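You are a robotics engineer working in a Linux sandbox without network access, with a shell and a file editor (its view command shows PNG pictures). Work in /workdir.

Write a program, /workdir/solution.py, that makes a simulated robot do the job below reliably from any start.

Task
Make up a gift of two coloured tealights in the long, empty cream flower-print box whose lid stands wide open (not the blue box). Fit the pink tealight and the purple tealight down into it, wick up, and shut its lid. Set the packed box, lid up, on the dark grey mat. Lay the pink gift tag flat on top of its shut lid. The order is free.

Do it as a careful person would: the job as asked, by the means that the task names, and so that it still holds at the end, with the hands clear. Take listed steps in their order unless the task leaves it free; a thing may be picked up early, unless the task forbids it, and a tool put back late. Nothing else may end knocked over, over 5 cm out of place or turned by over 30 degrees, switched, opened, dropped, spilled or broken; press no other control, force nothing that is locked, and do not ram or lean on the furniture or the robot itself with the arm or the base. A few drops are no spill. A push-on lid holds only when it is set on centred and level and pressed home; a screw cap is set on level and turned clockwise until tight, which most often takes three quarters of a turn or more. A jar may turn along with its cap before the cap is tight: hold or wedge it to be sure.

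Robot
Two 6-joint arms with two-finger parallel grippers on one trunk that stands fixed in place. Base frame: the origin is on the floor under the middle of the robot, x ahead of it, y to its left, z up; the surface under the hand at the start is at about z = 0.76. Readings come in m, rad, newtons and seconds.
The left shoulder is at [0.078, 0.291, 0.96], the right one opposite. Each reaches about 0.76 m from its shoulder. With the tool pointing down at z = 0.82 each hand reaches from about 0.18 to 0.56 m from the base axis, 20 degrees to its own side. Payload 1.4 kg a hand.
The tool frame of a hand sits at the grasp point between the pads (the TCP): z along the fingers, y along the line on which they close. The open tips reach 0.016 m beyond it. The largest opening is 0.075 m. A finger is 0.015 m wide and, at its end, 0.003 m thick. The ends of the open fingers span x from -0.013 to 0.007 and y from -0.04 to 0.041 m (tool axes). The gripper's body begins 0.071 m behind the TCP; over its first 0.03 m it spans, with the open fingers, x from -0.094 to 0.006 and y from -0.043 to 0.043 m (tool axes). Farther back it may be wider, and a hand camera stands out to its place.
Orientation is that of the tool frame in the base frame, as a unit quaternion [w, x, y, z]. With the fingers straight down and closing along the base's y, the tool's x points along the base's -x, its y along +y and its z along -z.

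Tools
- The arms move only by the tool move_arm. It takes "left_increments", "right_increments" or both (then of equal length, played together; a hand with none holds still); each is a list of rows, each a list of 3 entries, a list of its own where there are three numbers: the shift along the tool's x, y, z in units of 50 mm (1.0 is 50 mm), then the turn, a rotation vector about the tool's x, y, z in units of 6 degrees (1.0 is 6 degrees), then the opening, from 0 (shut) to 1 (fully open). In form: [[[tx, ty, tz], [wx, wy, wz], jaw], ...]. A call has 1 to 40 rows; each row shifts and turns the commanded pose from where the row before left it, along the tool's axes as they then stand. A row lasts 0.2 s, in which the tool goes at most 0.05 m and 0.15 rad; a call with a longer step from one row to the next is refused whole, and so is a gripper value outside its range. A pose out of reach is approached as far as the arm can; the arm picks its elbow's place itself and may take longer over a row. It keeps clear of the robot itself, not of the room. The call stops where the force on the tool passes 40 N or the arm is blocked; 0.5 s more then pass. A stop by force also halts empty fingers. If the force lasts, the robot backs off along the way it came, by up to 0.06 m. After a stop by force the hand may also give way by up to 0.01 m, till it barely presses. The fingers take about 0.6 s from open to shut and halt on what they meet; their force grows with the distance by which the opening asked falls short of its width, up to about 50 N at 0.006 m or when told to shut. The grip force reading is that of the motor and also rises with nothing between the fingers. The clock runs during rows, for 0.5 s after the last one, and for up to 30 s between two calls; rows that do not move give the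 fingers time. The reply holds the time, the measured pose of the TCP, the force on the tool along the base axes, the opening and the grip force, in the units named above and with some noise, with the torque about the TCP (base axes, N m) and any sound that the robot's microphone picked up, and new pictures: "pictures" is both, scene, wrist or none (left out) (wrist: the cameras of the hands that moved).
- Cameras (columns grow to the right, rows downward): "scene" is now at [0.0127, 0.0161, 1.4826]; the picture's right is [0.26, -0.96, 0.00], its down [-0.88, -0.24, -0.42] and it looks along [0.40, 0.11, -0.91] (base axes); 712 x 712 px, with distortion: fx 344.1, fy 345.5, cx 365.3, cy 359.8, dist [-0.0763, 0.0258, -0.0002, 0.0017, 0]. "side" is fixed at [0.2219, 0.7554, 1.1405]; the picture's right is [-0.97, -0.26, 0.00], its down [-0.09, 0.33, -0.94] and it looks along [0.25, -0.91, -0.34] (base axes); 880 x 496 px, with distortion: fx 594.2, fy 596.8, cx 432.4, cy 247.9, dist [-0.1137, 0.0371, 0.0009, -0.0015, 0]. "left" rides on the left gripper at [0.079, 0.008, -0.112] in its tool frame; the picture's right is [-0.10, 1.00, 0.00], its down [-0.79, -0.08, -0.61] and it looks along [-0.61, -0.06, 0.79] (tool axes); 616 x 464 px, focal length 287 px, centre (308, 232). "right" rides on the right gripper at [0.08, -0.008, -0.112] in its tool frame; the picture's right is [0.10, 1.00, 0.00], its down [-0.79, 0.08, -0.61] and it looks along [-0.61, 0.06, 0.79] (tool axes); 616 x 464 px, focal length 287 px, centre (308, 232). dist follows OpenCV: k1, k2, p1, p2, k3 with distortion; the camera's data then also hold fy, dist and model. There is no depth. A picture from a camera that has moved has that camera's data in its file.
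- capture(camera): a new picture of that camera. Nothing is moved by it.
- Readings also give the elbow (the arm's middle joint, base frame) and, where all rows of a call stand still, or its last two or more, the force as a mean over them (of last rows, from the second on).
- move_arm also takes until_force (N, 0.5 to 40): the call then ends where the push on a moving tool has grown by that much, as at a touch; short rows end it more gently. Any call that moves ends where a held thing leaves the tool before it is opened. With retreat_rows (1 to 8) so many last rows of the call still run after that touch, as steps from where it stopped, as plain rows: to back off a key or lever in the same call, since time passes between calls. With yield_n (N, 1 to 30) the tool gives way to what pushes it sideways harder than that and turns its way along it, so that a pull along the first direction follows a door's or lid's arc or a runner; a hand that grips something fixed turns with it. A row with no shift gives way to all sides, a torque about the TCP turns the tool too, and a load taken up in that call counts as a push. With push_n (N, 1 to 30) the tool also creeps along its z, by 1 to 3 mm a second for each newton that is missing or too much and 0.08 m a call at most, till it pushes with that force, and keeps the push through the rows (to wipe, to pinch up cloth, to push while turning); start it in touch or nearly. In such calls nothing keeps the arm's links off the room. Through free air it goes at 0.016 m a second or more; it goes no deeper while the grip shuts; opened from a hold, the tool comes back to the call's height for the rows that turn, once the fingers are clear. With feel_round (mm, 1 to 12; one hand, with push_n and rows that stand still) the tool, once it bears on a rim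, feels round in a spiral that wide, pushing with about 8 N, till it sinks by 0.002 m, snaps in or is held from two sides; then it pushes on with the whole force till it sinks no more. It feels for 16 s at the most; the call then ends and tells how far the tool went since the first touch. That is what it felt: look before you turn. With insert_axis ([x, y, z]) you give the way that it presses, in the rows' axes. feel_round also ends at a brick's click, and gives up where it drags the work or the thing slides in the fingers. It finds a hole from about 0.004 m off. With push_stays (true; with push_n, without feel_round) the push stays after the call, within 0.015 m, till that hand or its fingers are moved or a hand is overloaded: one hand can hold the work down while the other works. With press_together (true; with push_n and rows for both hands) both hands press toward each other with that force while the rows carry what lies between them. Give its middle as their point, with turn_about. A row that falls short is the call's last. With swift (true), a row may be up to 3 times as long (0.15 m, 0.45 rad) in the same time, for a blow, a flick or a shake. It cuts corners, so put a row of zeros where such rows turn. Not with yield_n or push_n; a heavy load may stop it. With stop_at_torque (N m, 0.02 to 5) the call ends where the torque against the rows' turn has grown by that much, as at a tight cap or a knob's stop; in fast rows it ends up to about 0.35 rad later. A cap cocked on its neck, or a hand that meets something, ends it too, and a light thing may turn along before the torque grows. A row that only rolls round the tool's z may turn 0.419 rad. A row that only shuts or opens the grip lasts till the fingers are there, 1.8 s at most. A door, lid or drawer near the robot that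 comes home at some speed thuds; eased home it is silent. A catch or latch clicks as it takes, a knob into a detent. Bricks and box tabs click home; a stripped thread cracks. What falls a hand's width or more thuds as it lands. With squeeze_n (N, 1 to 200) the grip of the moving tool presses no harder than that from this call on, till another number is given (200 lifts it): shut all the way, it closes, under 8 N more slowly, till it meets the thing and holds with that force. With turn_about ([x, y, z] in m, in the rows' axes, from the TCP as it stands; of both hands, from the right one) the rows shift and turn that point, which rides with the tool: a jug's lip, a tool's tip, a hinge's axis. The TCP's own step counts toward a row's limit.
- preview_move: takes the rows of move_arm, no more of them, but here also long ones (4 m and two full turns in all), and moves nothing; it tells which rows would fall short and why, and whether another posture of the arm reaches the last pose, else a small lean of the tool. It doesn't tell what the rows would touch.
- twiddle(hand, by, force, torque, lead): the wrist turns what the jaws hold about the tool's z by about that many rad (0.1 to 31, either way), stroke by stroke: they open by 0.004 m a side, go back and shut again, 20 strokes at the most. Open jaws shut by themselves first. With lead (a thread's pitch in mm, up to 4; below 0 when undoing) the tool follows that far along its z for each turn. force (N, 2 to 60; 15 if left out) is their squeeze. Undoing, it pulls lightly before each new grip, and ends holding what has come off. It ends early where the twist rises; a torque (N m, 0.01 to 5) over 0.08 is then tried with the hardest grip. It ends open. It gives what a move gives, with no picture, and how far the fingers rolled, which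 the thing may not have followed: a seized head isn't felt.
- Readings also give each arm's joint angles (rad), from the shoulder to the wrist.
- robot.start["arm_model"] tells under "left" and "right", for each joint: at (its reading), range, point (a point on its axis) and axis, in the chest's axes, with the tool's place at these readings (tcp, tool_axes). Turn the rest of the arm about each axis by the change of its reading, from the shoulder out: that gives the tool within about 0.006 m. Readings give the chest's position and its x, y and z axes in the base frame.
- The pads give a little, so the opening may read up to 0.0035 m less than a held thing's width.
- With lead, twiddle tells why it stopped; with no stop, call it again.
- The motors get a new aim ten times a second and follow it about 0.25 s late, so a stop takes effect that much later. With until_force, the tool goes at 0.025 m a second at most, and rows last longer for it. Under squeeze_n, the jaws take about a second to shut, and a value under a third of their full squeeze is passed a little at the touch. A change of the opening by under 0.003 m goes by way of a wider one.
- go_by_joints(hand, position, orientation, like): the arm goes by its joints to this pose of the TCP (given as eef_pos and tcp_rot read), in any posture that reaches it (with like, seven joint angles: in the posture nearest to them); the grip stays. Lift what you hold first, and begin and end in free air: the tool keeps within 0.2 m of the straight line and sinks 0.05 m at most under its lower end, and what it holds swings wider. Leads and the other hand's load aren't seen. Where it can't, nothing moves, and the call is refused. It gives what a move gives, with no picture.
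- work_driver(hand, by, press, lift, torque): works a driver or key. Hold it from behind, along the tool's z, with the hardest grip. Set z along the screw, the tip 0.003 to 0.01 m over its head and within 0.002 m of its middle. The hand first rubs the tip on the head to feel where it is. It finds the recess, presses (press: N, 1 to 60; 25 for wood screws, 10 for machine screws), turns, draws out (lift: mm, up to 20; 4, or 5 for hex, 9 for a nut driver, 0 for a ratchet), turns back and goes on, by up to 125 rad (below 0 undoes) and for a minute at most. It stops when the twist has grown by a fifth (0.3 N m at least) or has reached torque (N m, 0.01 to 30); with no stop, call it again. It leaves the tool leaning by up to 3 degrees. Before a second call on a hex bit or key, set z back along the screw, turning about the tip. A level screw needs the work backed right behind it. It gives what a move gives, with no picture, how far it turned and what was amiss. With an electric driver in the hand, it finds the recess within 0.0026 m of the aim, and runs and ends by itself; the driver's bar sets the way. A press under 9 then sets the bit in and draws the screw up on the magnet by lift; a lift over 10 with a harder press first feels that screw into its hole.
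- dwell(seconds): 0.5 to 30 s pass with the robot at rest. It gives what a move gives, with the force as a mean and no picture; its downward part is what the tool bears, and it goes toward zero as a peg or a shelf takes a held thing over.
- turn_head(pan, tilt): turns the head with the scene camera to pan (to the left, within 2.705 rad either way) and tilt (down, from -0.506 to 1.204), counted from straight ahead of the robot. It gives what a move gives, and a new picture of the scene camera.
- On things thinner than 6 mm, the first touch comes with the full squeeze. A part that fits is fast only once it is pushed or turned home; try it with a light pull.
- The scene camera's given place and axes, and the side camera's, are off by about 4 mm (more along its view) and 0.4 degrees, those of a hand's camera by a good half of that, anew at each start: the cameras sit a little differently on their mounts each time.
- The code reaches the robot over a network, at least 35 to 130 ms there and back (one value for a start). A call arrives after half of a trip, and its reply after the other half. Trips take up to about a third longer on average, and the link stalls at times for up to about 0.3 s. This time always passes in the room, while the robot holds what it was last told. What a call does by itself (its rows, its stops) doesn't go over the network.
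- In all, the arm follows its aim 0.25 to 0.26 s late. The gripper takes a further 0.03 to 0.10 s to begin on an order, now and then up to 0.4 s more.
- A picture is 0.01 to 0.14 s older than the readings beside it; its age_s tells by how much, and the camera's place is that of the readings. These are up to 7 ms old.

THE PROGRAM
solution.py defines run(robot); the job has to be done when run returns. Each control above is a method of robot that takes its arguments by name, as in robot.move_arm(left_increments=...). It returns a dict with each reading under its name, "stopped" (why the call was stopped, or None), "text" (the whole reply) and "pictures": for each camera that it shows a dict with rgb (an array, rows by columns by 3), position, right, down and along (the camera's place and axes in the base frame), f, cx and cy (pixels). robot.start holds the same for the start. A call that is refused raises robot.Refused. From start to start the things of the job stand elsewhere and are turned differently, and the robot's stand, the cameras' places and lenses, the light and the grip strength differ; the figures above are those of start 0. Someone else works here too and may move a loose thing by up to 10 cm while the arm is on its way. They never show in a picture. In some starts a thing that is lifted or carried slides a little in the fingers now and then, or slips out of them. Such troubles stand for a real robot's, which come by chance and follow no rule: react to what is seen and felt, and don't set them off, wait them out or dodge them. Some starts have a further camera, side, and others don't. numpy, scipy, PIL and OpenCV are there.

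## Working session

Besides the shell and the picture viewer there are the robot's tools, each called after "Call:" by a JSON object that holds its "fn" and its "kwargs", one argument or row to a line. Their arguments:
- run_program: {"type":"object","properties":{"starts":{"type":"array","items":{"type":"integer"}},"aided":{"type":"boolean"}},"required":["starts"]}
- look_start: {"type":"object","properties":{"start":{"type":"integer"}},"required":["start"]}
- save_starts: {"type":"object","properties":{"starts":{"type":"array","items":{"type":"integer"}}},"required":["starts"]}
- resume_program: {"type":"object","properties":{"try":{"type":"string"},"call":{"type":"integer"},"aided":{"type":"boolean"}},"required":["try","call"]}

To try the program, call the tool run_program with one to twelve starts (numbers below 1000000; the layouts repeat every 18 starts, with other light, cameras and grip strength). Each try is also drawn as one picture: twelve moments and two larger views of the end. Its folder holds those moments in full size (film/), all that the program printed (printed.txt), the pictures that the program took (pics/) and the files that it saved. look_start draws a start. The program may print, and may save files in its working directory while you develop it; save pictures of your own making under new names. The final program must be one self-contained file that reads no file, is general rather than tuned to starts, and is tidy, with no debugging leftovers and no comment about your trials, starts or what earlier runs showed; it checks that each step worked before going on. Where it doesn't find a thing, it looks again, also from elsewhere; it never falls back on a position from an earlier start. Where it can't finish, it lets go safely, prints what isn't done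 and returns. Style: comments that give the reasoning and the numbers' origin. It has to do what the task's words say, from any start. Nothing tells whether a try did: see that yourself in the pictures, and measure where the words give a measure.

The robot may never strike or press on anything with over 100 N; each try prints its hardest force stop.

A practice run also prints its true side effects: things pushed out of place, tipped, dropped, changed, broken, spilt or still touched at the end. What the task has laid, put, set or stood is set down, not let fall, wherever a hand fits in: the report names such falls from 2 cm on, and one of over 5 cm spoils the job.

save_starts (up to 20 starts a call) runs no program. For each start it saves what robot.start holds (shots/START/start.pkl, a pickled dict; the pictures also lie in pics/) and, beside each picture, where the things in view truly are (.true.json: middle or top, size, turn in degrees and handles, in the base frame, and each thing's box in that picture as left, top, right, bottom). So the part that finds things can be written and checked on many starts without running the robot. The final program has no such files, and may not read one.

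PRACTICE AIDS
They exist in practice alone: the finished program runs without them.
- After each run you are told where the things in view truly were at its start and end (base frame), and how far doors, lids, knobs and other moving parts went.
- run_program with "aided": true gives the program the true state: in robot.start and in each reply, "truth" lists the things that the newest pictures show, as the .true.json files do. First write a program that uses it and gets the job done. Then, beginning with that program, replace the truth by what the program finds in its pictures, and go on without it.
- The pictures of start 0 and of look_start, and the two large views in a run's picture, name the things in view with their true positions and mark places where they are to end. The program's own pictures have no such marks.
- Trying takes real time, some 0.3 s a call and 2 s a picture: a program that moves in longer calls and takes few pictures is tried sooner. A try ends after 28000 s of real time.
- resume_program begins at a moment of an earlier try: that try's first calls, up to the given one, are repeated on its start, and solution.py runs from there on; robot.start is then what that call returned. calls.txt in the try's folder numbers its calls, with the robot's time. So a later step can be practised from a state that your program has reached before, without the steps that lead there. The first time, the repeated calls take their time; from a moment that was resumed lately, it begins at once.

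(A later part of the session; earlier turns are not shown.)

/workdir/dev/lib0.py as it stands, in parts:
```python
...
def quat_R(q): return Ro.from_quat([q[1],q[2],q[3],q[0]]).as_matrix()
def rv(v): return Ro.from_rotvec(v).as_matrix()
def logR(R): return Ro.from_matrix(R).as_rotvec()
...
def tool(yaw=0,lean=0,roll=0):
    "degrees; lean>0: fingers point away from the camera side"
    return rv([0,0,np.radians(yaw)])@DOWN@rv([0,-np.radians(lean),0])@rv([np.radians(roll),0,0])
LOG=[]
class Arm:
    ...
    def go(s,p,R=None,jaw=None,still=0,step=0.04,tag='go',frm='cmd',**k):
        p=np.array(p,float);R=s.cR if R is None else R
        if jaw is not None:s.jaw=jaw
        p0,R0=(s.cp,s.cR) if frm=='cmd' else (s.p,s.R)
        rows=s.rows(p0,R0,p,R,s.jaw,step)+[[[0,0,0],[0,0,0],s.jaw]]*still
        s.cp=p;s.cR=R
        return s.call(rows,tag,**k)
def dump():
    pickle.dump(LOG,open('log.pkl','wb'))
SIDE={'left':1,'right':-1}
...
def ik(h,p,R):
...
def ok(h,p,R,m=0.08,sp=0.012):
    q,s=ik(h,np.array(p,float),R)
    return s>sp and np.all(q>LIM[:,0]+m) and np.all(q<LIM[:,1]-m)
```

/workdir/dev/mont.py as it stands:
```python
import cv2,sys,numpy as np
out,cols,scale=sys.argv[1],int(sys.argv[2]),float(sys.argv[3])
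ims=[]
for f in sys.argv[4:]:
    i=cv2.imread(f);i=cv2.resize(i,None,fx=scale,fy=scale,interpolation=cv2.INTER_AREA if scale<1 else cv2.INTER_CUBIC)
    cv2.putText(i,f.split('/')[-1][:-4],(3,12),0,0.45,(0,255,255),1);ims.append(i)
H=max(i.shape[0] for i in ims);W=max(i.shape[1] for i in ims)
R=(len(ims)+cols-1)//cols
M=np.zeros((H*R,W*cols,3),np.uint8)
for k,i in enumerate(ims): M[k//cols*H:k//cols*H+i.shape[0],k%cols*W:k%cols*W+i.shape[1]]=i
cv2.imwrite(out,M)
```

```bash
cd /workdir; cat > dev/fitkin.py <<'E'
exec(open('/workdir/dev/lib0.py').read())
from scipy.optimize import least_squares
import sys
def chain(h,q):
    s=SIDE[h];P=np.array([[0.06,0.3*s,0.9191],[0.08,0.3*s,0.96],[0.08,0.3*s,1.224],[0.02,0.3*s,1.469],[0.02,0.3*s,1.543],[0.02,0.3*s,1.543]])
    A=np.array([[0,0,-s],[0,1,0],[0,1,0],[0,1,0],[-s,0,0],[0,0,-s]],float);q=q-[0,0,0,0,np.pi/2,0]
    R=np.eye(3);t=np.zeros(3);pp=[];aa=[]
    for i in range(6):
        pp.append(R@P[i]+t);aa.append(R@A[i]);Ri=rv(A[i]*q[i]);t=t+R@(P[i]-Ri@P[i]);R=R@Ri
    return np.array(pp),np.array(aa),R@np.array([0.064,0.3*s,1.7093])+t,R
def basis(h,q):
    P,A,p,R=chain(h,q);B={}
    tw=lambda a,c:np.r_[a,np.cross(a,p-c)]
    for i in range(6): B[f'off{i+1}']=tw(A[i],P[i])
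    for i in range(6): B[f'gain{i+1}']=tw(A[i],P[i])*(q[i]-[0.5,0.5,1.5,0.9,1.57,0][i])
    for i,n in enumerate('xy'): B['base_r'+n]=tw(np.eye(3)[i],P[0])
    for i,n in enumerate('xyz'): B['base_t'+n]=np.r_[0,0,0,np.eye(3)[i]]
    cam=p+R@[0.079,0.008*SIDE[h],-0.112]
    for i,n in enumerate('xyz'): B['cam_t'+n]=np.r_[0,0,0,R[:,i]];B['cam_r'+n]=tw(R[:,i],cam)
    ms=[(1.4,(P[1]+P[2])/2,1),(1.0,(P[2]+P[3])/2,2),(0.45,P[4],3),(0.4,P[4],4),(0.7,p-R[:,2]*0.1,5)]
    for i in (1,2,3,4):
        tau=sum(np.cross(c-P[i],[0,0,-9.81*m])@A[i] for m,c,k in ms if k>=i);B[f'sag{i+1}']=tw(A[i],P[i])*tau
    return B
if __name__=='__main__':
  for d in sys.argv[1:]:
    D=pickle.load(open(d+'/true.pkl','rb'))
    for h in SIDE:
        S=[e for e in D if e[2]==h and e[4]/e[5]>0.72 and e[1]=='rand']
        Bs=[basis(h,e[8]) for e in S];W=np.r_[[1/np.radians(0.15)]*3,[1/0.001]*3]
        off=[f'off{i}' for i in range(1,7)];ct=['cam_tx','cam_ty','cam_tz'];cr=['cam_rx','cam_ry','cam_rz'];br=['base_rx','base_ry'];bt=['base_tx','base_ty','base_tz'];sag=['sag2','sag3','sag4','sag5'];gain=[f'gain{i}' for i in range(1,7)]
        print(d,h,len(S))
        for nm,names in (('off',off),('off+ct',off+ct),('+cr',off+ct+cr),('+br',off+ct+br),('+bt',off+ct+bt),('+br+bt',off+ct+br+bt),('+sag',off+ct+sag),('+gain',off+ct+gain),('all',off+ct+cr+br+bt+sag+gain)):
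            M=np.vstack([np.array([b[n] for n in names]).T*W[:,None] for b in Bs]);y=np.concatenate([e[3]*W for e in S])
            sg=np.array([0.003 if '_t' in n else 0.005 if 'cam_r' in n or 'sag' in n else 0.05 for n in names])
            x=np.linalg.lstsq(np.vstack([M,np.diag(1/sg)]),np.r_[y,0*sg],rcond=None)[0];r=(y-M@x).reshape(-1,6)/W
            print(f'  {nm:8s} rms rot {np.degrees(r[:,:3].std()):.2f} pos {r[:,3:].std()*1000:.1f}',' '.join(f"{n}={v*1000 if '_t' in n else np.degrees(v):.1f}" for n,v in zip(names,x)) if nm in('off+ct','+br+bt','all') else '')
E
python3 dev/fitkin.py runs/003_start0 runs/003_start13; cut -c1-110 v/tp13.txt | awk 'NR<=22 || (NR>=34 && NR<=50)'
```

```text
runs/003_start0 left 13
  off      rms rot 0.40 pos 1.8 
  off+ct   rms rot 0.40 pos 1.2 off1=0.2 off2=1.2 off3=-1.3 off4=1.9 off5=1.9 off6=-1.0 cam_tx=-1.6 cam_ty=-4.7 cam_tz=-0.5
  +cr      rms rot 0.38 pos 1.1 
  +br      rms rot 0.31 pos 1.3 
  +bt      rms rot 0.40 pos 0.8 
  +br+bt   rms rot 0.31 pos 0.8 off1=0.5 off2=2.4 off3=-0.2 off4=1.4 off5=1.9 off6=-0.7 cam_tx=-1.5 cam_ty=-3.6 cam_tz=-2.5 base_rx=-0.8 base_ry=-1.6 base_tx=5.4 base_ty=-1.7 base_tz=-1.1
  +sag     rms rot 0.37 pos 1.2 
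  +gain    rms rot 0.36 pos 1.1 
  all      rms rot 0.24 pos 0.9 off1=0.7 off2=1.0 off3=-1.1 off4=1.5 off5=2.0 off6=-0.3 cam_tx=-2.4 cam_ty=-3.5 cam_tz=-0.7 cam_rx=-0.1 cam_ry=0.5 cam_rz=0.1 base_rx=-0.9 base_ry=-1.8 base_tx=4.0 base_ty=-0.1 base_tz=-1.2 sag2=0.2 sag3=0.1 sag4=0.2 sag5=-0.2 gain1=-0.6 gain2=-1.1 gain3=0.1 gain4=-0.2 gain5=-0.6 gain6=-0.2
runs/003_start0 right 10
  off      rms rot 0.33 pos 2.3 
  off+ct   rms rot 0.31 pos 2.3 off1=-1.1 off2=1.6 off3=-0.5 off4=2.3 off5=0.4 off6=-2.8 cam_tx=-3.1 cam_ty=-2.0 cam_tz=-3.2
  +cr      rms rot 0.30 pos 2.3 
  +br      rms rot 0.24 pos 2.2 
  +bt      rms rot 0.27 pos 1.1 
  +br+bt   rms rot 0.19 pos 1.1 off1=-0.3 off2=-0.5 off3=0.8 off4=3.0 off5=-0.6 off6=-1.9 cam_tx=1.2 cam_ty=-1.3 cam_tz=-1.7 base_rx=-1.0 base_ry=-0.6 base_tx=15.1 base_ty=-1.0 base_tz=-4.5
  +sag     rms rot 0.22 pos 2.1 
  +gain    rms rot 0.26 pos 2.2 
  all      rms rot 0.12 pos 1.1 off1=-0.3 off2=-0.9 off3=0.9 off4=2.4 off5=-0.2 off6=-2.0 cam_tx=0.7 cam_ty=-2.3 cam_tz=-0.2 cam_rx=-0.1 cam_ry=0.1 cam_rz=0.0 base_rx=-0.8 base_ry=-0.4 base_tx=14.1 base_ty=1.9 base_tz=-1.8 sag2=-0.0 sag3=0.2 sag4=0.3 sag5=-0.0 gain1=-0.2 gain2=-0.5 gain3=-0.7 gain4=-0.5 gain5=0.2 gain6=-0.1
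runs/003_start13 left 14
  off      rms rot 0.33 pos 1.8 
  off+ct   rms rot 0.33 pos 1.2 off1=-0.1 off2=-0.4 off3=1.2 off4=-1.6 off5=-0.7 off6=-2.1 cam_tx=1.3 cam_ty=-0.5 cam_tz=-6.7
  +cr      rms rot 0.31 pos 1.1 
  +br      rms rot 0.25 pos 1.2 
  +bt      rms rot 0.33 pos 1.1 
  +br+bt   rms rot 0.25 pos 1.1 off1=-0.4 off2=0.3 off3=1.0 off4=-1.5 off5=-1.9 off6=-2.2 cam_tx=0.6 cam_ty=-1.2 cam_tz=-6.1 base_rx=0.5 base_ry=-1.2 base_tx=-0.6 base_ty=1.6 base_tz=-0.2
  +sag     rms rot 0.30 pos 1.1 
  +gain    rms rot 0.29 pos 1.1 
  all      rms rot 0.24 pos 1.1 off1=-0.3 off2=-0.4 off3=0.6 off4=-1.0 off5=-1.7 off6=-2.1 cam_tx=0.9 cam_ty=-1.0 cam_tz=-5.0 cam_rx=0.1 cam_ry=-0.3 cam_rz=0.0 base_rx=0.5 base_ry=-0.9 base_tx=0.2 base_ty=0.8 base_tz=-1.3 sag2=0.0 sag3=0.1 sag4=-0.2 sag5=-0.2 gain1=-0.1 gain2=0.3 gain3=0.1 gain4=-0.1 gain5=-0.6 gain6=0.1
runs/003_start13 right 14
  off      rms rot 0.31 pos 1.2 
  off+ct   rms rot 0.30 pos 1.1 off1=0.6 off2=-0.6 off3=1.3 off4=-2.0 off5=1.5 off6=0.9 cam_tx=1.2 cam_ty=2.0 cam_tz=-0.7
  +cr      rms rot 0.28 pos 1.1 
  +br      rms rot 0.27 pos 1.1 
  +bt      rms rot 0.30 pos 1.1 
  +br+bt   rms rot 0.26 pos 1.1 off1=0.3 off2=0.3 off3=0.8 off4=-1.7 off5=1.1 off6=0.8 cam_tx=-0.1 cam_ty=1.7 cam_tz=-0.8 base_rx=0.1 base_ry=-0.8 base_tx=-2.2 base_ty=0.1 base_tz=-1.7
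  +sag     rms rot 0.23 pos 1.0 
  +gain    rms rot 0.24 pos 1.0 
  all      rms rot 0.20 pos 1.0 off1=0.6 off2=-1.0 off3=0.8 off4=-1.2 off5=1.4 off6=0.9 cam_tx=-0.0 cam_ty=2.0 cam_tz=2.0 cam_rx=0.1 cam_ry=-0.1 cam_rz=-0.0 base_rx=0.4 base_ry=-0.7 base_tx=-0.5 base_ty=-0.2 base_tz=-2.3 sag2=0.1 sag3=-0.0 sag4=0.5 sag5=-0.0 gain1=-0.2 gain2=0.1 gain3=0.1 gain4=-0.1 gain5=-0.8 gain6=0.1
5 rand l rot [-0.6 -0.6 -2. ] tool [ 1.1 -0.2  1.9] d [-2.6  0.2  6.7] 181 195 q [0.55 0.08 2.14 0.69 1.6  0.7
6 rand l rot [-1.1 -0.1 -1.7] tool [1.1 0.4 1.6] d [-1.4 -2.5  5.5] 133 157 q [0.63 0.28 1.7  1.17 1.69 1.19]
7 rand l rot [-2.  -0.9 -4.5] tool [ 3.8 -0.1  3.3] d [-15.2   3.6  13.2] 90 159 q [0.45 0.34 1.83 0.63 1.78 0
8 rand l rot [-0.8 -0.6 -2.1] tool [ 1.5 -0.6  1.7] d [-3.3 -1.1  2.5] 107 128 q [0.45 0.59 1.36 1.03 1.86 0.7
9 rand l rot [-1.  -0.7 -1.7] tool [ 0.7 -0.9  1.7] d [-0.6  0.6  4.9] 119 152 q [0.56 0.63 1.31 1.12 1.48 0.1
10 rand l rot [-0.5 -0.1 -1.9] tool [0.6 0.3 1.8] d [-0.5  0.4  4.3] 137 143 q [0.76 1.01 0.65 1.3  1.57 1.06]
11 rand l rot [-0.6 -4.7 -1.7] tool [-1.4 -4.   2.8] d [-20.1   3.8  18.8] 75 106 q [ 0.44  0.89  0.91  1.09  
12 rand l rot [-0.6  0.2 -1.9] tool [0.4 0.6 1.8] d [-1.  -1.5  4.2] 112 122 q [0.82 0.75 1.15 1.2  1.59 1.49]
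13 rand l rot [-1.  -0.8 -2.3] tool [ 0.5 -1.3  2.2] d [-1.   0.6  5.3] 174 220 q [ 0.42  0.5   1.58  0.87  1.
14 rand l rot [-1.  -0.6 -1.9] tool [ 0.7 -1.   1.9] d [-1.9  0.1  5. ] 172 201 q [ 0.6   0.5   1.47  1.02  1.
15 rand l rot [-0.1  0.5 -1.9] tool [0.6 0.4 1.8] d [-3.4 -0.9  1.7] 187 227 q [0.95 0.75 1.19 1.12 1.87 1.06]
16 rand l rot [-1.5  0.2 -1.8] tool [ 1.5 -0.   1.8] d [-0.  -1.3  5.2] 102 112 q [0.46 0.56 1.55 1.09 1.73 0.
17 rand l rot [-0.7 -1.7 -2.5] tool [ 1.8 -1.4  2.1] d [-6.  -1.3  1.3] 134 162 q [0.44 0.33 1.68 0.88 1.74 0.
18 rand l rot [-0.5  0.5 -1.8] tool [0.8 0.4 1.8] d [-2.7 -3.2  2.4] 176 189 q [0.9  0.96 0.71 1.5  1.82 1.19]
19 rand l rot [-0.  -0.1 -1.8] tool [0.4 0.  1.8] d [-2.6 -0.   1.7] 175 206 q [0.98 0.56 1.48 0.91 1.72 0.88]
20 rand l rot [-0.5 -0.9 -2.3] tool [ 0.3 -0.9  2.3] d [-1.1  0.7  3.6] 181 204 q [ 0.65  0.85  0.99  0.97  1.
22 small l rot [-0.8 -2.2 -2.3] tool [ 0.8 -2.3  2.2] d [-2.7  3.9  0.8] 118 160 q [0.51 0.78 1.16 0.85 1.63 0
23 small l rot [-0.6 -2.1 -2.4] tool [ 0.7 -2.2  2.3] d [-4.4  1.5  2.1] 119 154 q [0.51 0.81 1.12 0.86 1.63 0
24 small l rot [-0.6 -2.2 -2.5] tool [ 0.8 -2.3  2.4] d [-4.9  1.1  1.8] 121 148 q [0.51 0.83 1.08 0.88 1.63 0
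25 small l rot [-0.7 -2.  -2.5] tool [ 0.8 -2.1  2.4] d [-3.5  2.   1. ] 115 147 q [0.51 0.83 1.11 0.87 1.63 0
26 small l rot [-1.5 -2.1 -3. ] tool [ 1.7 -2.5  2.6] d [-1.6  5.5 -0.8] 106 141 q [0.51 0.82 1.14 0.86 1.63 0
27 small l rot [-0.7 -2.  -2.5] tool [ 0.8 -2.1  2.4] d [-3.4  1.5  0. ] 100 137 q [0.51 0.8  1.16 0.86 1.63 0
42 rand r rot [-0.4 -1.6 -0.6] tool [-0.2 -1.7  0.4] d [1.  4.7 0.2] 144 160 q [0.44 0.75 1.17 0.9  1.7  0.88]
43 rand r rot [ 0.2 -2.6 -0.2] tool [ 0.3 -2.5 -0. ] d [ 1.3  0.8 -4.6] 87 97 q [0.55 0.15 2.06 0.86 1.51 0.37
44 rand r rot [-0.1 -2.1 -0.7] tool [ 0.6 -2.   0.8] d [ 2.   3.  -0.3] 127 172 q [0.67 0.3  1.89 0.74 1.89 0.
45 rand r rot [-5.3 -8.2 -4. ] tool [ 9.8 -2.9  2.7] d [-23.   18.7   5.7] 97 246 q [0.79 0.6  1.23 1.14 1.77 
46 rand r rot [-0.1 -1.6 -1.2] tool [ 1.7 -1.   0.4] d [-1.5  4.1 -0.2] 141 155 q [0.9  0.61 1.36 0.76 1.46 0.
47 rand r rot [-0.  -1.7 -0.9] tool [ 0.8 -1.7  0.5] d [-0.5  5.3 -1.8] 144 183 q [0.96 0.82 0.87 1.18 1.58 0.
48 rand r rot [-0.2 -1.8 -0.7] tool [ 0.5 -1.8  0.5] d [ 0.2  5.1 -1.4] 237 289 q [0.66 1.   0.64 1.2  1.77 0.
49 rand r rot [-0.4 -1.9 -0.7] tool [ 0.3 -2.   0.7] d [ 1.4  3.8 -1.6] 189 218 q [0.72 0.62 1.31 1.12 1.69 0.
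50 rand r rot [ 1.  -7.7 -2.4] tool [ 7.1 -3.9  0.3] d [ -8.3   7.7 -18.1] 91 248 q [ 0.33 -0.18  2.38  0.71  
51 rand r rot [-0.4 -2.  -0.9] tool [ 0.1 -2.1  0.6] d [ 1.2  4.1 -0.8] 139 154 q [0.78 0.48 1.57 0.92 1.56 0.
52 rand r rot [-0.5 -1.8 -0.3] tool [ 1.8 -0.7  0.2] d [-1.2  2.7 -1.1] 155 173 q [ 0.43  0.5   1.44  1.13  1.
53 rand r rot [-0.3 -2.4 -0. ] tool [ 1.4 -1.9 -0.2] d [-0.1  1.8 -5.3] 95 113 q [ 0.26 -0.04  2.09  0.98  1.5
54 rand r rot [-0.6 -1.8 -0.8] tool [ 2.  -0.7  0.1] d [-1.   0.  -0.5] 176 210 q [ 0.55  0.15  2.08  0.67  1.
55 rand r rot [ 0.2 -1.7 -0.7] tool [ 0.6 -1.7  0.6] d [-1.4  6.1 -0.8] 154 196 q [1.02 0.78 0.94 1.14 1.8  0.
56 rand r rot [-0.8 -1.4 -0.8] tool [ 1.8 -0.3  0.2] d [-0.6  1.5 -1.1] 205 237 q [ 0.22  0.44  1.49  0.91  1.
57 rand r rot [-0.1 -1.5 -0.6] tool [ 0.6 -1.5  0.3] d [0.6 0.1 1.6] 199 242 q [ 0.54 -0.01  2.05  0.76  1.56 
59 small r rot [-0.7 -1.4 -0.7] tool [ 1.3 -1.   0.3] d [-0.4  4.4  0. ] 171 207 q [0.34 0.63 1.42 0.74 1.58 0
```

```bash
cd /workdir; cat > dev/t.py <<'E'
exec(open('dev/lib0.py').read())
import re
for d in ('runs/003_start0','runs/003_start13'):
  L=[e for e in pickle.load(open(d+'/log.pkl','rb')) if e[0] not in('start','head')]
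  lines=open(d+'/printed.txt').read().splitlines();prev={};D={'left':[],'right':[]}
  for (t,o),l in zip(L,lines):
    h='left' if ' l p=' in l else 'right'
    g=lambda k:np.array(re.search(k+r'=\[([^\]]*)\]',l).group(1).split(),float)
    p=np.array(o[h+'_eef_pos']);R=quat_R(o[h+'_tcp_rot'])
    cp=p-g('dp')/1000;cR=rv(-np.radians(g('dR')))@R
    qc=ik(h,cp,cR)[0];qm=np.array(o[h+'_joint angles'])[[0,1,3,4,5,6]]
    if h in prev:
        D[h].append((qm-prev[h],qm-qc))
        if d.endswith('13') and h=='right' and t!='rand': print(t,'moved',((qm-prev[h])*1000).round(0),'err',((qm-qc)*1000).round(1))
    prev[h]=qm
  for h in D:
    M=np.array(D[h]);print(d,h)
    for j in range(6):
        a=M[M[:,0,j]>0.004,1,j]*1000;b=M[M[:,0,j]<-0.004,1,j]*1000
        print('  J',j+1,f'up {a.mean():.1f}+-{a.std():.1f} down {b.mean():.1f}+-{b.std():.1f}')
E
python3 dev/t.py
```

```text
runs/003_start0 left
  J 1 up -1.4+-3.9 down 3.1+-5.4
  J 2 up -14.4+-5.7 down 3.8+-6.8
  J 3 up -1.3+-6.8 down 14.6+-6.6
  J 4 up -7.0+-5.5 down 0.9+-7.0
  J 5 up -3.8+-3.0 down 4.3+-5.1
  J 6 up -4.8+-5.2 down 5.3+-4.4
runs/003_start0 right
  J 1 up -2.0+-2.7 down 5.0+-2.7
  J 2 up -11.0+-6.1 down 11.3+-7.7
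  J 3 up -7.3+-9.3 down 7.9+-7.6
  J 4 up -6.8+-5.0 down 3.7+-7.7
  J 5 up -3.4+-4.7 down 5.6+-2.9
  J 6 up -7.1+-2.9 down 3.9+-2.3
go moved [1113.   96.   38. -289.   72. 1098.] err [  4.7 -11.1  10.2   2.   -5.9   1. ]
go moved [ -52.  171. -180.  192.   89.  218.] err [ 3.8 -9.1  8.3 -4.1 -3.8 -4. ]
small moved [-145.  471. -450. -207.  -72. -475.] err [ 2.  -4.1 -0.5  8.   7.7  6.7]
small moved [ -2.  21. -31.   2.  -2.  -2.] err [ 4.4 -5.7  5.8 -4.6  7.1  8.8]
small moved [ -5.  17. -30.   8.  -1.  -5.] err [  3.7 -11.9  14.3 -12.    7.6   7.9]
small moved [ 2. -1. 18. -2.  1.  0.] err [ 1.4 10.2 -6.1  1.3  7.   3.8]
small moved [  1. -13.  34.  -8.   0.   2.] err [-2.  20.  -9.7  8.2  5.6  1.5]
small moved [11.  0.  2. -2.  0.  7.] err [-3.7 11.7  6.   0.7  1.3 -3.3]
small moved [ 12.   0. -10.   0.   0.  10.] err [-4.1  3.3  9.9 -4.8 -2.9 -5. ]
small moved [-5.  0.  0.  0.  0. -2.] err [ 3.3 11.8 -4.1  0.8  1.2  4.7]
small moved [-14.  -1.  10.  -2.  -1. -10.] err [ 1.9 18.9 -7.6  4.1  4.5  6.6]
small moved [ 0. -7.  0. 11.  1.  0.] err [ 2.  17.7  7.4 -5.6  5.7  6.6]
small moved [  0.  -7. -14.  17.   0.   0.] err [ 2.  16.   9.2 -9.7  5.6  6.5]
small moved [  0.   2.   2. -10.  -1.   0.] err [ 1.9 12.6 -4.4  1.2  4.5  6.5]
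small moved [  0.   0.  12. -16.   0.   0.] err [ 1.9  6.9 -7.5  6.   4.5  6.6]
jaw moved [0. 0. 0. 0. 1. 0.] err [ 1.9  6.8 -7.4  5.9  5.5  6.5]
jaw moved [0. 0. 0. 0. 0. 0.] err [ 1.9  6.8 -7.4  5.9  5.5  6.5]
jaw moved [0. 0. 0. 0. 0. 0.] err [ 1.9  6.8 -7.4  5.9  5.5  6.5]
jaw moved [0. 0. 0. 0. 0. 0.] err [ 1.9  6.8 -7.4  5.9  5.5  6.5]
go moved [ 143. -459.  444.  209.   77.  482.] err [ 1.7 13.8 -4.6 -4.2 -0.9  3. ]
go moved [-1115.  -119.   -18.   283.   -80. -1103.] err [ 0.3 -5.4  8.8 -6.9  0.1  7.2]
runs/003_start13 left
  J 1 up -2.6+-1.3 down 1.9+-2.8
  J 2 up -12.0+-5.0 down 11.4+-8.5
  J 3 up -4.0+-7.6 down 10.8+-7.2
  J 4 up -4.6+-5.7 down 4.1+-8.3
  J 5 up -3.0+-2.2 down 5.2+-3.4
  J 6 up -3.4+-2.3 down 5.6+-2.5
runs/003_start13 right
  J 1 up -1.4+-2.6 down 3.0+-3.3
  J 2 up -7.9+-2.7 down 9.2+-10.0
  J 3 up -5.1+-7.4 down 6.1+-4.6
  J 4 up -4.8+-4.9 down 2.7+-7.3
  J 5 up -5.4+-1.9 down 6.5+-3.8
  J 6 up -2.7+-3.3 down 8.7+-3.4
```

```bash
cd /workdir; cat > dev/mkcal.py <<'E'
import sys;sys.argv=['x']
src=open('dev/fitkin.py').read().split("if __name__")[0];exec(src)
CAL={}
for s in (0,13):
    D=pickle.load(open(f'runs/003_start{s}/true.pkl','rb'))
    for h in SIDE:
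        S=[e for e in D if e[2]==h and e[4]/e[5]>0.72 and e[1]=='rand']
        Bs=[basis(h,e[8]) for e in S];W=np.r_[[1/np.radians(0.2)]*3,[1/0.001]*3];names=list(Bs[0])
        M=np.vstack([np.array([b[n] for n in names]).T*W[:,None] for b in Bs]);y=np.concatenate([e[3]*W for e in S])
        sg=np.array([0.001 if 'cam_t' in n else 0.005 if '_t' in n else 0.003 if 'cam_r' in n or 'sag' in n else 0.01 if 'gain' in n else 0.03 for n in names])
        x=np.linalg.lstsq(np.vstack([M,np.diag(1/sg)]),np.r_[y,0*sg],rcond=None)[0]
        CAL[s,h]={n:round(float(v),5) for n,v in zip(names,x)}
open('dev/cal.py','w').write(src.split('import sys')[1]+'CAL='+repr(CAL)+'\n')
E
python3 dev/mkcal.py
cat > dev/lib1.py <<'E'
import sys
OUT=open('out.txt','w')
def print(*a): OUT.write(' '.join(map(str,a))+'\n');OUT.flush()
class TArm(Arm):
    def __init__(s,robot,h,start): super().__init__(robot,h);s.cal=CAL[start,h]
    def err(s,p,R):
        B=basis(s.h,ik(s.h,p,R)[0]);return sum(B[n]*v for n,v in s.cal.items() if 'cam' not in n)
    def true(s): e=s.err(s.p,s.R);return s.p+e[3:],rv(e[:3])@s.R
    def toread(s,P,R):
        p,r=np.array(P,float),R
        for i in range(3): e=s.err(p,r);p=P-e[3:];r=rv(-e[:3])@R
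        return p,r
    def to(s,P,R=None,jaw=None,fine=0,**k):
        s.P=np.array(P,float);s.RR=s.RR if R is None else R
        p,r=s.toread(s.P,s.RR)
        if not ok(s.h,p,r,0.02,0.003): print('UNREACH',ik(s.h,p,r))
        pics=k.pop('pictures',None);kk={'pictures':pics} if pics and not fine else {}
        o=s.go(p,r,jaw,**k,**kk)
        for i in range(fine):
            kk={'pictures':pics} if pics and i==fine-1 else {}
            o=s.go(s.cp+0.9*(p-s.p),rv(0.9*logR(r@s.R.T))@s.cR,tag='fine',**kk)
        P,R=s.true();print('      true err',(P-s.P)*1000,np.degrees(logR(R@s.RR.T)))
        return o
    def by(s,d,R=None,jaw=None,**k):
        o=s.go(s.cp+d,None if R is None else R@s.cR,jaw,**k);P,R=s.true();print('      true',P,np.degrees(logR(R@s.RR.T)));return o
    def sync(s): s.cp=s.p.copy();s.cR=s.R.copy()
def thing(o,name,near=None):
    c=[t for t in o['truth'] if t['name']==name and 'centre' in t]
    if near is not None: c.sort(key=lambda t:np.linalg.norm(np.array(t['centre'][:2])-near[:2]))
    return c[0] if c else None
def tell(o,name,near=None):
    t=thing(o,name,near);print('   TRUTH',name,t and {k:v for k,v in t.items() if k in('centre','yaw','tilt','foot_top_z','now')});return t
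def snap(robot,c):
    o=robot.capture(camera=c);LOG.append(('snap',o));return o
E
cat > dev/e3.py <<'E'
def run(robot):
    L=TArm(robot,'left',0);R=TArm(robot,'right',0)
    c=np.array([0.333,-0.18,0.76])
    R.to(c+[0,0,0.08],tool(6))
    L.to(c+[-0.02,0.17,0.10],tool(-60,25));L.to(c+[0.03,0.13,0.035],tool(-80,40))
    for sq in (5,15,40):
        R.to(c+[0,0,0.03],tool(6),jaw=0.85,fine=2,pictures='wrist')
        snap(robot,'left')
        o=R.by([0,0,-0.025],step=0.004,until_force=6,tag='touch');print(o['text'][:300]);R.sync()
        o=R.by([0,0,0],still=2,pictures='wrist');snap(robot,'left')
        o=R.by([0,0,0],jaw=0,still=8,squeeze_n=sq,pictures='wrist',tag='shut');tell(o,'chipboard tag',c)
        o=R.by([0,0,0.03],step=0.005,pictures='wrist',tag='lift');t=tell(o,'chipboard tag',c);snap(robot,'left')
        o=R.by([0,0,-0.028],step=0.005,tag='down')
        o=R.by([0,0,0],jaw=0.85,still=4)
        o=R.by([0,0,0.03],step=0.005,pictures='wrist',tag='lift');t=tell(o,'chipboard tag',c)
    dump()
E
cat dev/lib0.py dev/cal.py dev/lib1.py dev/e3.py > solution.py
```

```text
(no output)
```

Call:
{"fn": "run_program", "kwargs": {
  "starts": [0],
  "aided": true
}}

```text
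start 0: the program ran to its end; ended at 58 s after 42 calls; force stops 0; side effects: none; picture: runs/004_start0/film.png
truly, at the start (base frame, m): tealight middle [0.5, -0.063, 0.772], turned -110.0 degrees; flowered gift box top [0.485, 0.055, 0.766], turned 99.0 degrees; tealight middle [0.516, 0.274, 0.767], turned -159.0 degrees; flowered gift box lid middle [0.455, 0.05, 0.805], turned to 120.2 degrees (shut 0.0, open 135.0); flowered gift box middle [0.485, 0.055, 0.774], turned 99.0 degrees; piercing mat top [0.312, 0.18, 0.769], turned 148.0 degrees; chipboard tag middle [0.333, -0.18, 0.761], turned 6.0 degrees; piercing mat middle [0.312, 0.18, 0.764], turned 152.0 degrees; peach paper sheet middle [0.495, -0.4, 0.76], its own corners [[0.417, -0.298, 0.761], [0.425, -0.508, 0.76], [0.573, -0.502, 0.76], [0.565, -0.293, 0.76]], 100% lying open; powdered tag middle [0.455, -0.625, 0.761], turned -85.0 degrees; ribbon middle [0.55, 0.137, 0.771], its own corners [[0.52, 0.152, 0.776], [0.52, 0.152, 0.767], [0.531, 0.107, 0.767], [0.53, 0.107, 0.776]], 13% lying open; peach ribbon spool middle [0.552, 0.137, 0.771], turned -90.0 degrees; chipboard tag middle [0.465, 0.4, 0.761], turned -82.0 degrees; grid pad middle [0.57, 0.002, 0.762], turned -90.0 degrees; paper piercer middle [0.582, 0.034, 0.77], turned -64.0 degrees; rubber stamp middle [0.63, -0.44, 0.773], turned -80.0 degrees
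truly, at the end (base frame, m): tealight middle [0.5, -0.063, 0.772], turned -110.0 degrees; flowered gift box top [0.485, 0.055, 0.766], turned 99.0 degrees; tealight middle [0.516, 0.274, 0.767], turned -159.0 degrees; flowered gift box lid middle [0.455, 0.05, 0.805], turned to 120.2 degrees (shut 0.0, open 135.0); flowered gift box middle [0.485, 0.055, 0.774], turned 99.0 degrees; piercing mat top [0.312, 0.18, 0.769], turned 148.0 degrees; chipboard tag middle [0.341, -0.176, 0.761], turned 6.0 degrees; bone folder middle [0.529, -0.107, 0.768], turned -148.0 degrees; ball stylus middle [0.559, -0.132, 0.77], turned -164.0 degrees; grid pad middle [0.57, 0.002, 0.762], turned -90.0 degrees; paper piercer middle [0.582, 0.034, 0.77], turned -64.0 degrees; piercing mat middle [0.312, 0.18, 0.764], turned 152.0 degrees; ribbon middle [0.55, 0.137, 0.771], its own corners [[0.52, 0.152, 0.776], [0.52, 0.152, 0.767], [0.531, 0.107, 0.767], [0.53, 0.107, 0.776]], 13% lying open; peach ribbon spool middle [0.552, 0.137, 0.771], turned -90.0 degrees; peach paper sheet middle [0.495, -0.4, 0.76], its own corners [[0.417, -0.298, 0.761], [0.425, -0.508, 0.76], [0.573, -0.502, 0.76], [0.565, -0.293, 0.76]], 100% lying open; finished gift middle [0.646, -0.042, 0.782], turned -132.0 degrees
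truly, parts that move: flowered gift box lid turns from 0 (shut) to 135 (open) degrees: 120.2 at the start, 120.2 to 120.2 on the way, 120.2 at the end
```

```bash
cd /workdir; grep -v "^left_\|^right_\|^t:" runs/004_start0/out.txt | cut -c1-170 | head -52; ls runs/004_start0/pics/*.png | sed -n 5,12p;  python3 dev/mont.py v/a.png 2 1 $(ls runs/004_start0/pics/*.png | sed -n '6,8p;10,12p')
```

```text
go           t=2.2 r p=[ 0.3307 -0.1717  0.8415] dp=[-1.8911 -0.5364  0.9098] dR=[ 0.24 -0.18  0.32] f=[-5.8 -2.3 -0.2] w=0.0752 g=0.0 stop=None
      true err [-1.9035 -0.5195  0.7972] [ 0.255  -0.1704  0.3136]
go           t=4.9 l p=[ 0.3115 -0.0169  0.8696] dp=[ 1.105  -1.1983  5.9243] dR=[-0.57 -0.28  0.7 ] f=[1.  0.2 1.9] w=0.0749 g=0.0 stop=None
      true err [ 1.0497 -1.2967  5.8398] [-0.5875 -0.3075  0.6922]
go           t=6.3 l p=[ 0.3605 -0.055   0.8032] dp=[-0.7267 -0.1738  1.4891] dR=[0.13 0.15 0.23] f=[-4.5  2.   1.4] w=0.0749 g=0.0 stop=None
      true err [-0.7161 -0.1611  1.5064] [0.1259 0.1311 0.2384]
go           t=7.4 r p=[ 0.3338 -0.1704  0.7953] dp=[2.249 0.321 5.742] dR=[ 0.27 -0.58  0.31] f=[-1.7 -1.4  1.8] w=0.0641 g=0.1 stop=None
fine         t=8.2 r p=[ 0.3335 -0.1719  0.7894] dp=[ 3.9732 -0.8901  5.0098] dR=[ 0.5  -0.63  0.26] f=[2.6 1.7 0.5] w=0.0641 g=0.1 stop=None
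fine         t=9.0 r p=[ 0.3294 -0.1713  0.7881] dp=[ 1.6273 -1.3512  3.5676] dR=[ 0.26 -0.29  0.35] f=[-2.  -1.8  1.3] w=0.0641 g=0.1 stop=None
      true err [-2.0629 -0.5927 -1.3489] [-0.214   0.3195  0.0845]
touch        t=11.1 r p=[ 0.3296 -0.1706  0.7765] dp=[ 1.8273 -0.6512 16.9676] dR=[ 0.26 -0.18  0.35] f=[0.1 0.1 1.2] w=0.0641 g=0.1 stop=stopped in row 6 (right hand): t
      true [ 0.3314 -0.18    0.7773] [-0.2169  0.4208  0.0825]
go           t=12.4 r p=[ 0.3296 -0.1706  0.7764] dp=[ 0.   0.  -0.1] dR=[0. 0. 0.] f=[ 0.2 -1.2  0.4] w=0.0641 g=0.2 stop=None
      true [ 0.3314 -0.18    0.7772] [-0.2168  0.4207  0.0825]
shut         t=16.0 r p=[ 0.3301 -0.1702  0.7762] dp=[ 0.5  0.4 -0.3] dR=[ 0.12 -0.11  0.  ] f=[ 0.8 -0.1  0.3] w=0.0497 g=7.4 stop=None
      true [ 0.3319 -0.1796  0.777 ] [-0.0991  0.312   0.0822]
   TRUTH chipboard tag {'centre': [0.333, -0.177, 0.761], 'yaw': 6.0, 'tilt': 0, 'foot_top_z': [0.76, 0.761]}
lift         t=18.0 r p=[ 0.3269 -0.173   0.8004] dp=[-2.7 -2.4 -6.1] dR=[-0.26  0.8  -0.22] f=[-0.6 -0.1 -4.6] w=0.0497 g=7.3 stop=None
      true [ 0.3282 -0.1821  0.8009] [-0.4703  1.228  -0.1553]
   TRUTH chipboard tag {'centre': [0.329, -0.179, 0.784], 'yaw': 6.0, 'tilt': 1, 'foot_top_z': [0.783, 0.785]}
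down         t=20.0 r p=[ 0.3324 -0.1692  0.7817] dp=[2.8 1.4 3.2] dR=[ 0.37 -0.67 -0.  ] f=[-0.4 -0.9  2. ] w=0.0497 g=8.0 stop=None
      true [ 0.334  -0.1786  0.7822] [ 0.1436 -0.2382  0.0876]
go           t=21.9 r p=[ 0.3322 -0.1694  0.7813] dp=[2.6 1.2 2.8] dR=[ 0.37 -0.67 -0.  ] f=[ 0.1 -0.6  1.9] w=0.0634 g=0.1 stop=None
      true [ 0.3338 -0.1788  0.7818] [ 0.1449 -0.2387  0.0876]
lift         t=23.9 r p=[ 0.3269 -0.1723  0.8022] dp=[-2.7 -1.7 -6.3] dR=[-0.14  0.68 -0.11] f=[ 1.4  0.  -4.6] w=0.0634 g=0.1 stop=None
      true [ 0.3282 -0.1814  0.8026] [-0.3557  1.1209 -0.0414]
   TRUTH chipboard tag {'centre': [0.335, -0.176, 0.761], 'yaw': 6.0, 'tilt': 0, 'foot_top_z': [0.76, 0.761]}
go           t=24.8 r p=[ 0.335  -0.1683  0.7919] dp=[3.449 2.421 2.342] dR=[ 0.53 -1.25  0.08] f=[-0.1  0.3  2.9] w=0.0634 g=0.0 stop=None
fine         t=25.6 r p=[ 0.3293 -0.1722  0.7871] dp=[ 0.8532  0.6999 -0.3502] dR=[ 0.14 -0.46 -0.07] f=[-3.7 -1.2 -0.2] w=0.0634 g=0.0 stop=None
fine         t=26.5 r p=[ 0.3295 -0.1711  0.7876] dp=[-0.9727  0.4688 -2.0624] dR=[-0.05  0.03  0.04] f=[-2.7  0.6  0.5] w=0.0634 g=0.1 stop=None
      true err [-1.9387 -0.3864 -1.7817] [-0.2205  0.5469  0.0805]
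touch        t=28.7 r p=[ 0.3343 -0.1693  0.7763] dp=[ 3.8273  2.2688 11.6376] dR=[ 0.21 -0.76 -0.09] f=[-0.2  0.1  0.1] w=0.0634 g=0.1 stop=stopped in row 7 (right hand)
      true [ 0.336  -0.1787  0.777 ] [ 0.0333 -0.245  -0.0243]
go           t=29.9 r p=[ 0.3344 -0.1693  0.7763] dp=[0.1 0.  0. ] dR=[0. 0. 0.] f=[-0.2 -0.1  0.7] w=0.0634 g=0.1 stop=None
      true [ 0.3361 -0.1787  0.777 ] [ 0.0335 -0.2448 -0.0243]
shut         t=33.5 r p=[ 0.3344 -0.1694  0.7762] dp=[ 0.1 -0.1 -0.1] dR=[-0.   -0.    0.11] f=[0.4 0.8 1.6] w=0.0494 g=13.7 stop=None
      true [ 0.3361 -0.1788  0.7769] [ 0.036  -0.2431  0.0899]
   TRUTH chipboard tag {'centre': [0.335, -0.176, 0.761], 'yaw': 6.0, 'tilt': 0, 'foot_top_z': [0.76, 0.761]}
lift         t=35.6 r p=[ 0.3306 -0.1704  0.8006] dp=[-3.7 -1.1 -5.7] dR=[-0.38  0.9   0.23] f=[ 0.3 -0.2 -2.2] w=0.0494 g=13.2 stop=None
      true [ 0.3319 -0.1796  0.801 ] [-0.3471  0.6718  0.1949]
   TRUTH chipboard tag {'centre': [0.332, -0.178, 0.785], 'yaw': 6.0, 'tilt': 1, 'foot_top_z': [0.783, 0.786]}
down         t=37.6 r p=[ 0.3367 -0.1679  0.7822] dp=[2.4 1.4 3.9] dR=[ 0.25 -0.57  0.11] f=[-0.3  0.1  1.5] w=0.0494 g=13.2 stop=None
      true [ 0.3382 -0.1773  0.7826] [ 0.2743 -0.7938  0.0952]
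go           t=39.4 r p=[ 0.3366 -0.168   0.7818] dp=[2.3 1.3 3.5] dR=[ 0.25 -0.68  0.11] f=[0.8 0.2 1.1] w=0.0644 g=0.0 stop=None
      true [ 0.3381 -0.1774  0.7822] [ 0.2776 -0.9083  0.0972]
lift         t=41.5 r p=[ 0.3303 -0.1703  0.8025] dp=[-4.  -1.  -5.8] dR=[-0.26  0.68  0.23] f=[ 0.8  0.3 -4.4] w=0.0644 g=0.1 stop=None
      true [ 0.3315 -0.1795  0.8028] [-0.2273  0.4499  0.1966]
   TRUTH chipboard tag {'centre': [0.338, -0.175, 0.761], 'yaw': 6.0, 'tilt': 0, 'foot_top_z': [0.76, 0.761]}
go           t=42.3 r p=[ 0.3357 -0.1695  0.7931] dp=[4.149 1.221 3.542] dR=[ 0.41 -1.14 -0.04] f=[-2.5 -0.2  2.4] w=0.0644 g=0.1 stop=None
fine         t=43.2 r p=[ 0.3313 -0.1704  0.7892] dp=[3.4832 1.4199 2.8298] dR=[ 0.4  -1.03  0.05] f=[ 0.4 -0.6  0.9] w=0.0644 g=0.1 stop=None
fine         t=44.0 r p=[ 0.3299 -0.1711  0.7889] dp=[1.8573 1.0088 2.2076] dR=[ 0.3  -0.93  0.13] f=[-2.8 -1.1  1.8] w=0.0644 g=0.1 stop=None
      true err [-1.6034 -0.3929 -0.6286] [-0.0924  0.0983  0.0862]
runs/004_start0/pics/007_right.png
runs/004_start0/pics/008_left.png
runs/004_start0/pics/010_right.png
runs/004_start0/pics/012_left.png
runs/004_start0/pics/013_right.png
runs/004_start0/pics/014_right.png
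runs/004_start0/pics/016_left.png
runs/004_start0/pics/019_right.png
```

View /workdir/v/a.png

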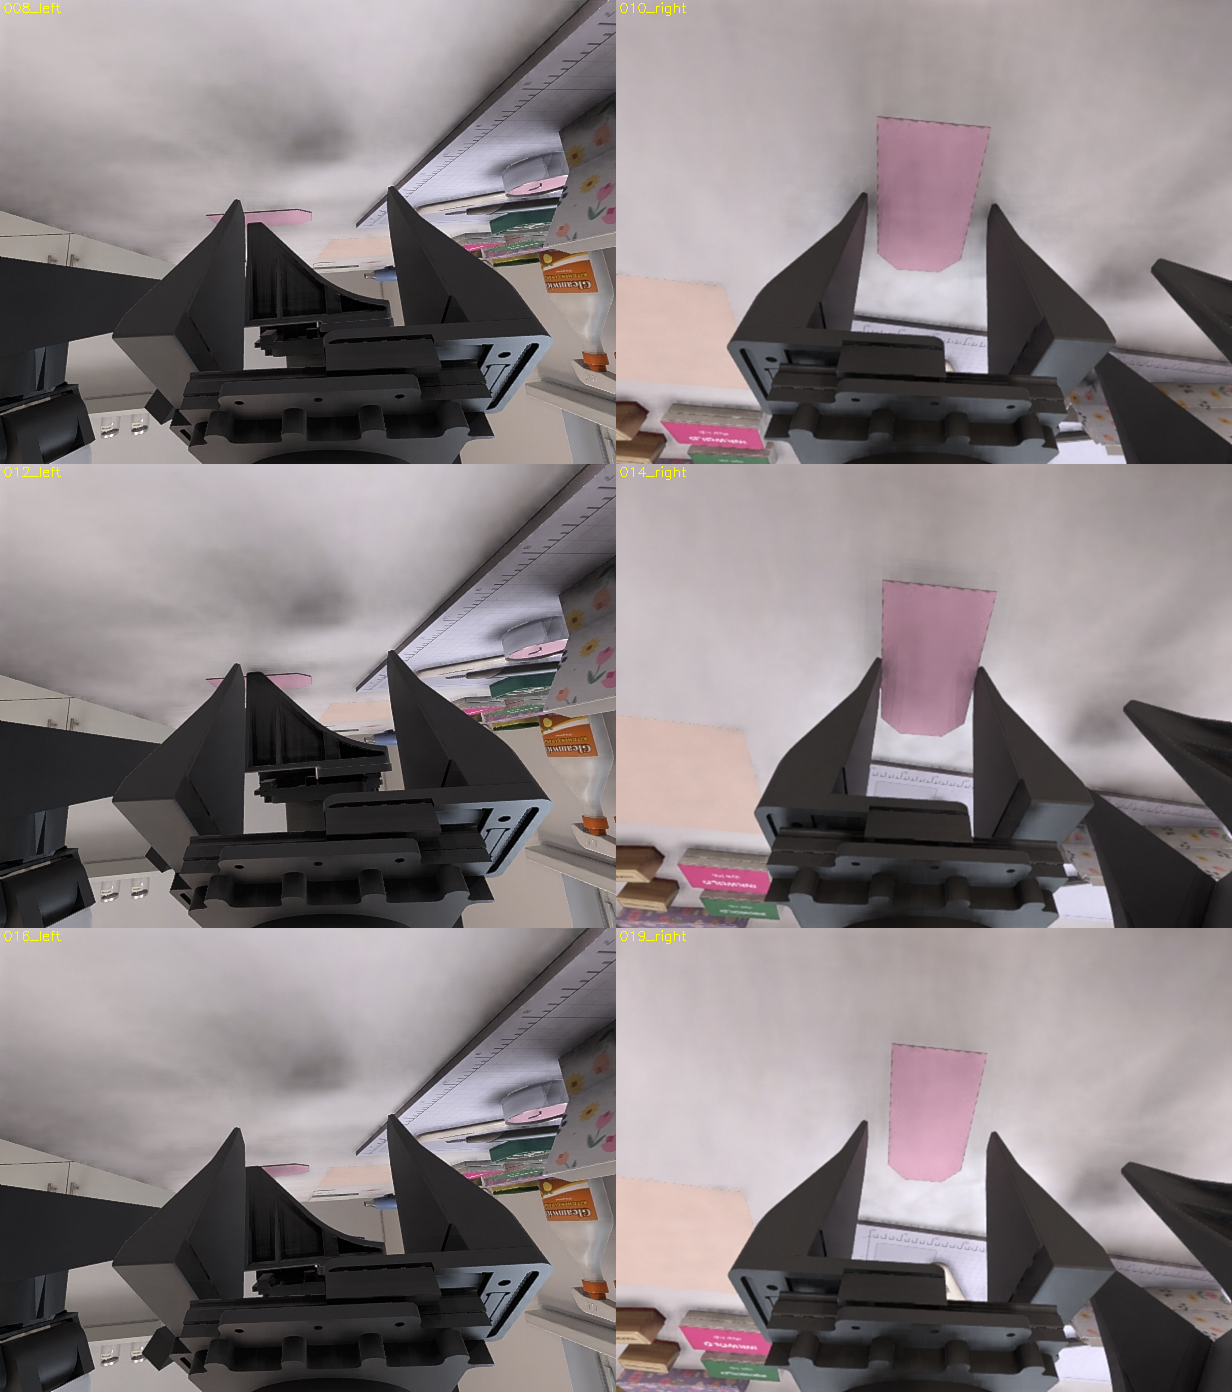

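```bash
cd /workdir; cat > dev/e4.py <<'E'
def boxframe(o):
    b=thing(o,'flowered gift box');a=np.radians(b['yaw']);return np.array(b['centre']),np.array([np.cos(a),np.sin(a),0]),np.array([np.sin(a),-np.cos(a),0]),b
def run(robot):
    L=TArm(robot,'left',0);R=TArm(robot,'right',0);Z=np.array([0,0,1.])
    L.to([0.3,0.35,0.92],tool(0,10))
    c=np.array([0.5,-0.063,0.765]);lean=15
    R.to(c+[-0.02,0,0.08],tool(9,lean),jaw=0.7)
    R.to(c+[0,0,0.04],fine=2,pictures='wrist')
    R.to(c+[0,0,0.019],step=0.005,fine=1)
    o=R.by([0,0,0],jaw=0,still=6,squeeze_n=12,pictures='wrist',tag='shut');tell(o,'tealight',c)
    o=R.by([0,0,0.07],step=0.02,pictures='wrist');tell(o,'tealight',c)
    L.to([0.485,0.22,0.86],tool(-81,15))
    for roll,off in ((0,0),(0,2),(12,2),(12,-2),(12,4),(12,-4),(0,-3)):
        print('==== roll',roll,'off',off)
        bc,u,v,b=boxframe(o);Rt=rv(v*np.radians(roll))@tool(b['yaw']-90,lean)
        goal=bc-u*0.03+v*off/1000;goal[2]=0.784+0.0075+0.008
        R.to(goal+Z*0.035,Rt);R.to(goal+Z*0.012,step=0.005,pictures='wrist');o=R.o
        for i in range(3):
            t=thing(o,'tealight',goal);e=goal-t['centre'];e[2]=0
            R.by(e+Z*0.015);o=R.by(-Z*0.015,step=0.004,pictures='wrist')
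            t=thing(o,'tealight',goal)
            if abs((goal-t['centre'])@v)<0.0008:break
        print('   HOVER across',(t['centre']-bc)@v*1000,t['centre'],t['tilt']);snap(robot,'left')
        o=R.by(-Z*0.036,step=0.003,until_force=5,pictures='wrist',tag='down')
        if o['stopped']:R.sync()
        t=tell(o,'tealight',goal);tell(o,'flowered gift box');tell(o,'flowered gift box lid');print('   IN across',(t['centre']-bc)@v*1000,'stop',o['stopped']);snap(robot,'left')
        o=R.by(Z*0.04,step=0.008,pictures='wrist');tell(o,'flowered gift box');tell(o,'tealight',goal)
    dump()
E
cat dev/lib0.py dev/cal.py dev/lib1.py dev/e4.py > solution.py
```

```text
(no output)
```

Call:
{"fn": "run_program", "kwargs": {
  "starts": [0],
  "aided": true
}}

```text
start 0: the program ran to its end; ended at 93 s after 80 calls; force stops 0; side effects: spare tealight is still touched; picture: runs/005_start0/film.png
truly, at the start (base frame, m): tealight middle [0.5, -0.063, 0.772], turned -110.0 degrees; flowered gift box top [0.485, 0.055, 0.766], turned 99.0 degrees; tealight middle [0.516, 0.274, 0.767], turned -159.0 degrees; flowered gift box lid middle [0.455, 0.05, 0.805], turned to 120.2 degrees (shut 0.0, open 135.0); flowered gift box middle [0.485, 0.055, 0.774], turned 99.0 degrees; piercing mat top [0.312, 0.18, 0.769], turned 148.0 degrees; chipboard tag middle [0.333, -0.18, 0.761], turned 6.0 degrees; piercing mat middle [0.312, 0.18, 0.764], turned 152.0 degrees; peach paper sheet middle [0.495, -0.4, 0.76], its own corners [[0.417, -0.298, 0.761], [0.425, -0.508, 0.76], [0.573, -0.502, 0.76], [0.565, -0.293, 0.76]], 100% lying open; powdered tag middle [0.455, -0.625, 0.761], turned -85.0 degrees; ribbon middle [0.55, 0.137, 0.771], its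 own corners [[0.52, 0.152, 0.776], [0.52, 0.152, 0.767], [0.531, 0.107, 0.767], [0.53, 0.107, 0.776]], 13% lying open; peach ribbon spool middle [0.552, 0.137, 0.771], turned -90.0 degrees; chipboard tag middle [0.465, 0.4, 0.761], turned -82.0 degrees; grid pad middle [0.57, 0.002, 0.762], turned -90.0 degrees; paper piercer middle [0.582, 0.034, 0.77], turned -64.0 degrees; rubber stamp middle [0.63, -0.44, 0.773], turned -80.0 degrees
truly, at the end (base frame, m): tealight middle [0.478, 0.021, 0.826], turned -113.0 degrees; flowered gift box top [0.481, 0.053, 0.766], turned 96.0 degrees; tealight middle [0.516, 0.274, 0.767], turned -159.0 degrees; flowered gift box lid middle [0.451, 0.05, 0.805], turned to 120.0 degrees (shut 0.0, open 135.0); flowered gift box middle [0.481, 0.053, 0.774], turned 96.0 degrees; piercing mat top [0.312, 0.18, 0.769], turned 148.0 degrees; chipboard tag middle [0.333, -0.18, 0.761], turned 6.0 degrees; grid pad middle [0.57, 0.002, 0.762], turned -90.0 degrees; paper piercer middle [0.582, 0.034, 0.77], turned -64.0 degrees; ribbon middle [0.55, 0.137, 0.771], its own corners [[0.52, 0.152, 0.776], [0.52, 0.152, 0.767], [0.531, 0.107, 0.767], [0.53, 0.107, 0.776]], 13% lying open; peach ribbon spool middle [0.552, 0.137, 0.771], turned -90.0 degrees; bone folder middle [0.529, -0.107, 0.768], turned -148.0 degrees; ball stylus middle [0.559, -0.132, 0.77], turned -164.0 degrees; finished gift middle [0.646, -0.042, 0.782], turned -132.0 degrees; bead pot lid middle [0.66, 0.257, 0.784], turned -90.0 degrees; piercing mat middle [0.312, 0.18, 0.764], turned 152.0 degrees
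truly, parts that move: flowered gift box lid turns from 0 (shut) to 135 (open) degrees: 120.2 at the start, 120 to 120.4 on the way, 120 at the end
```

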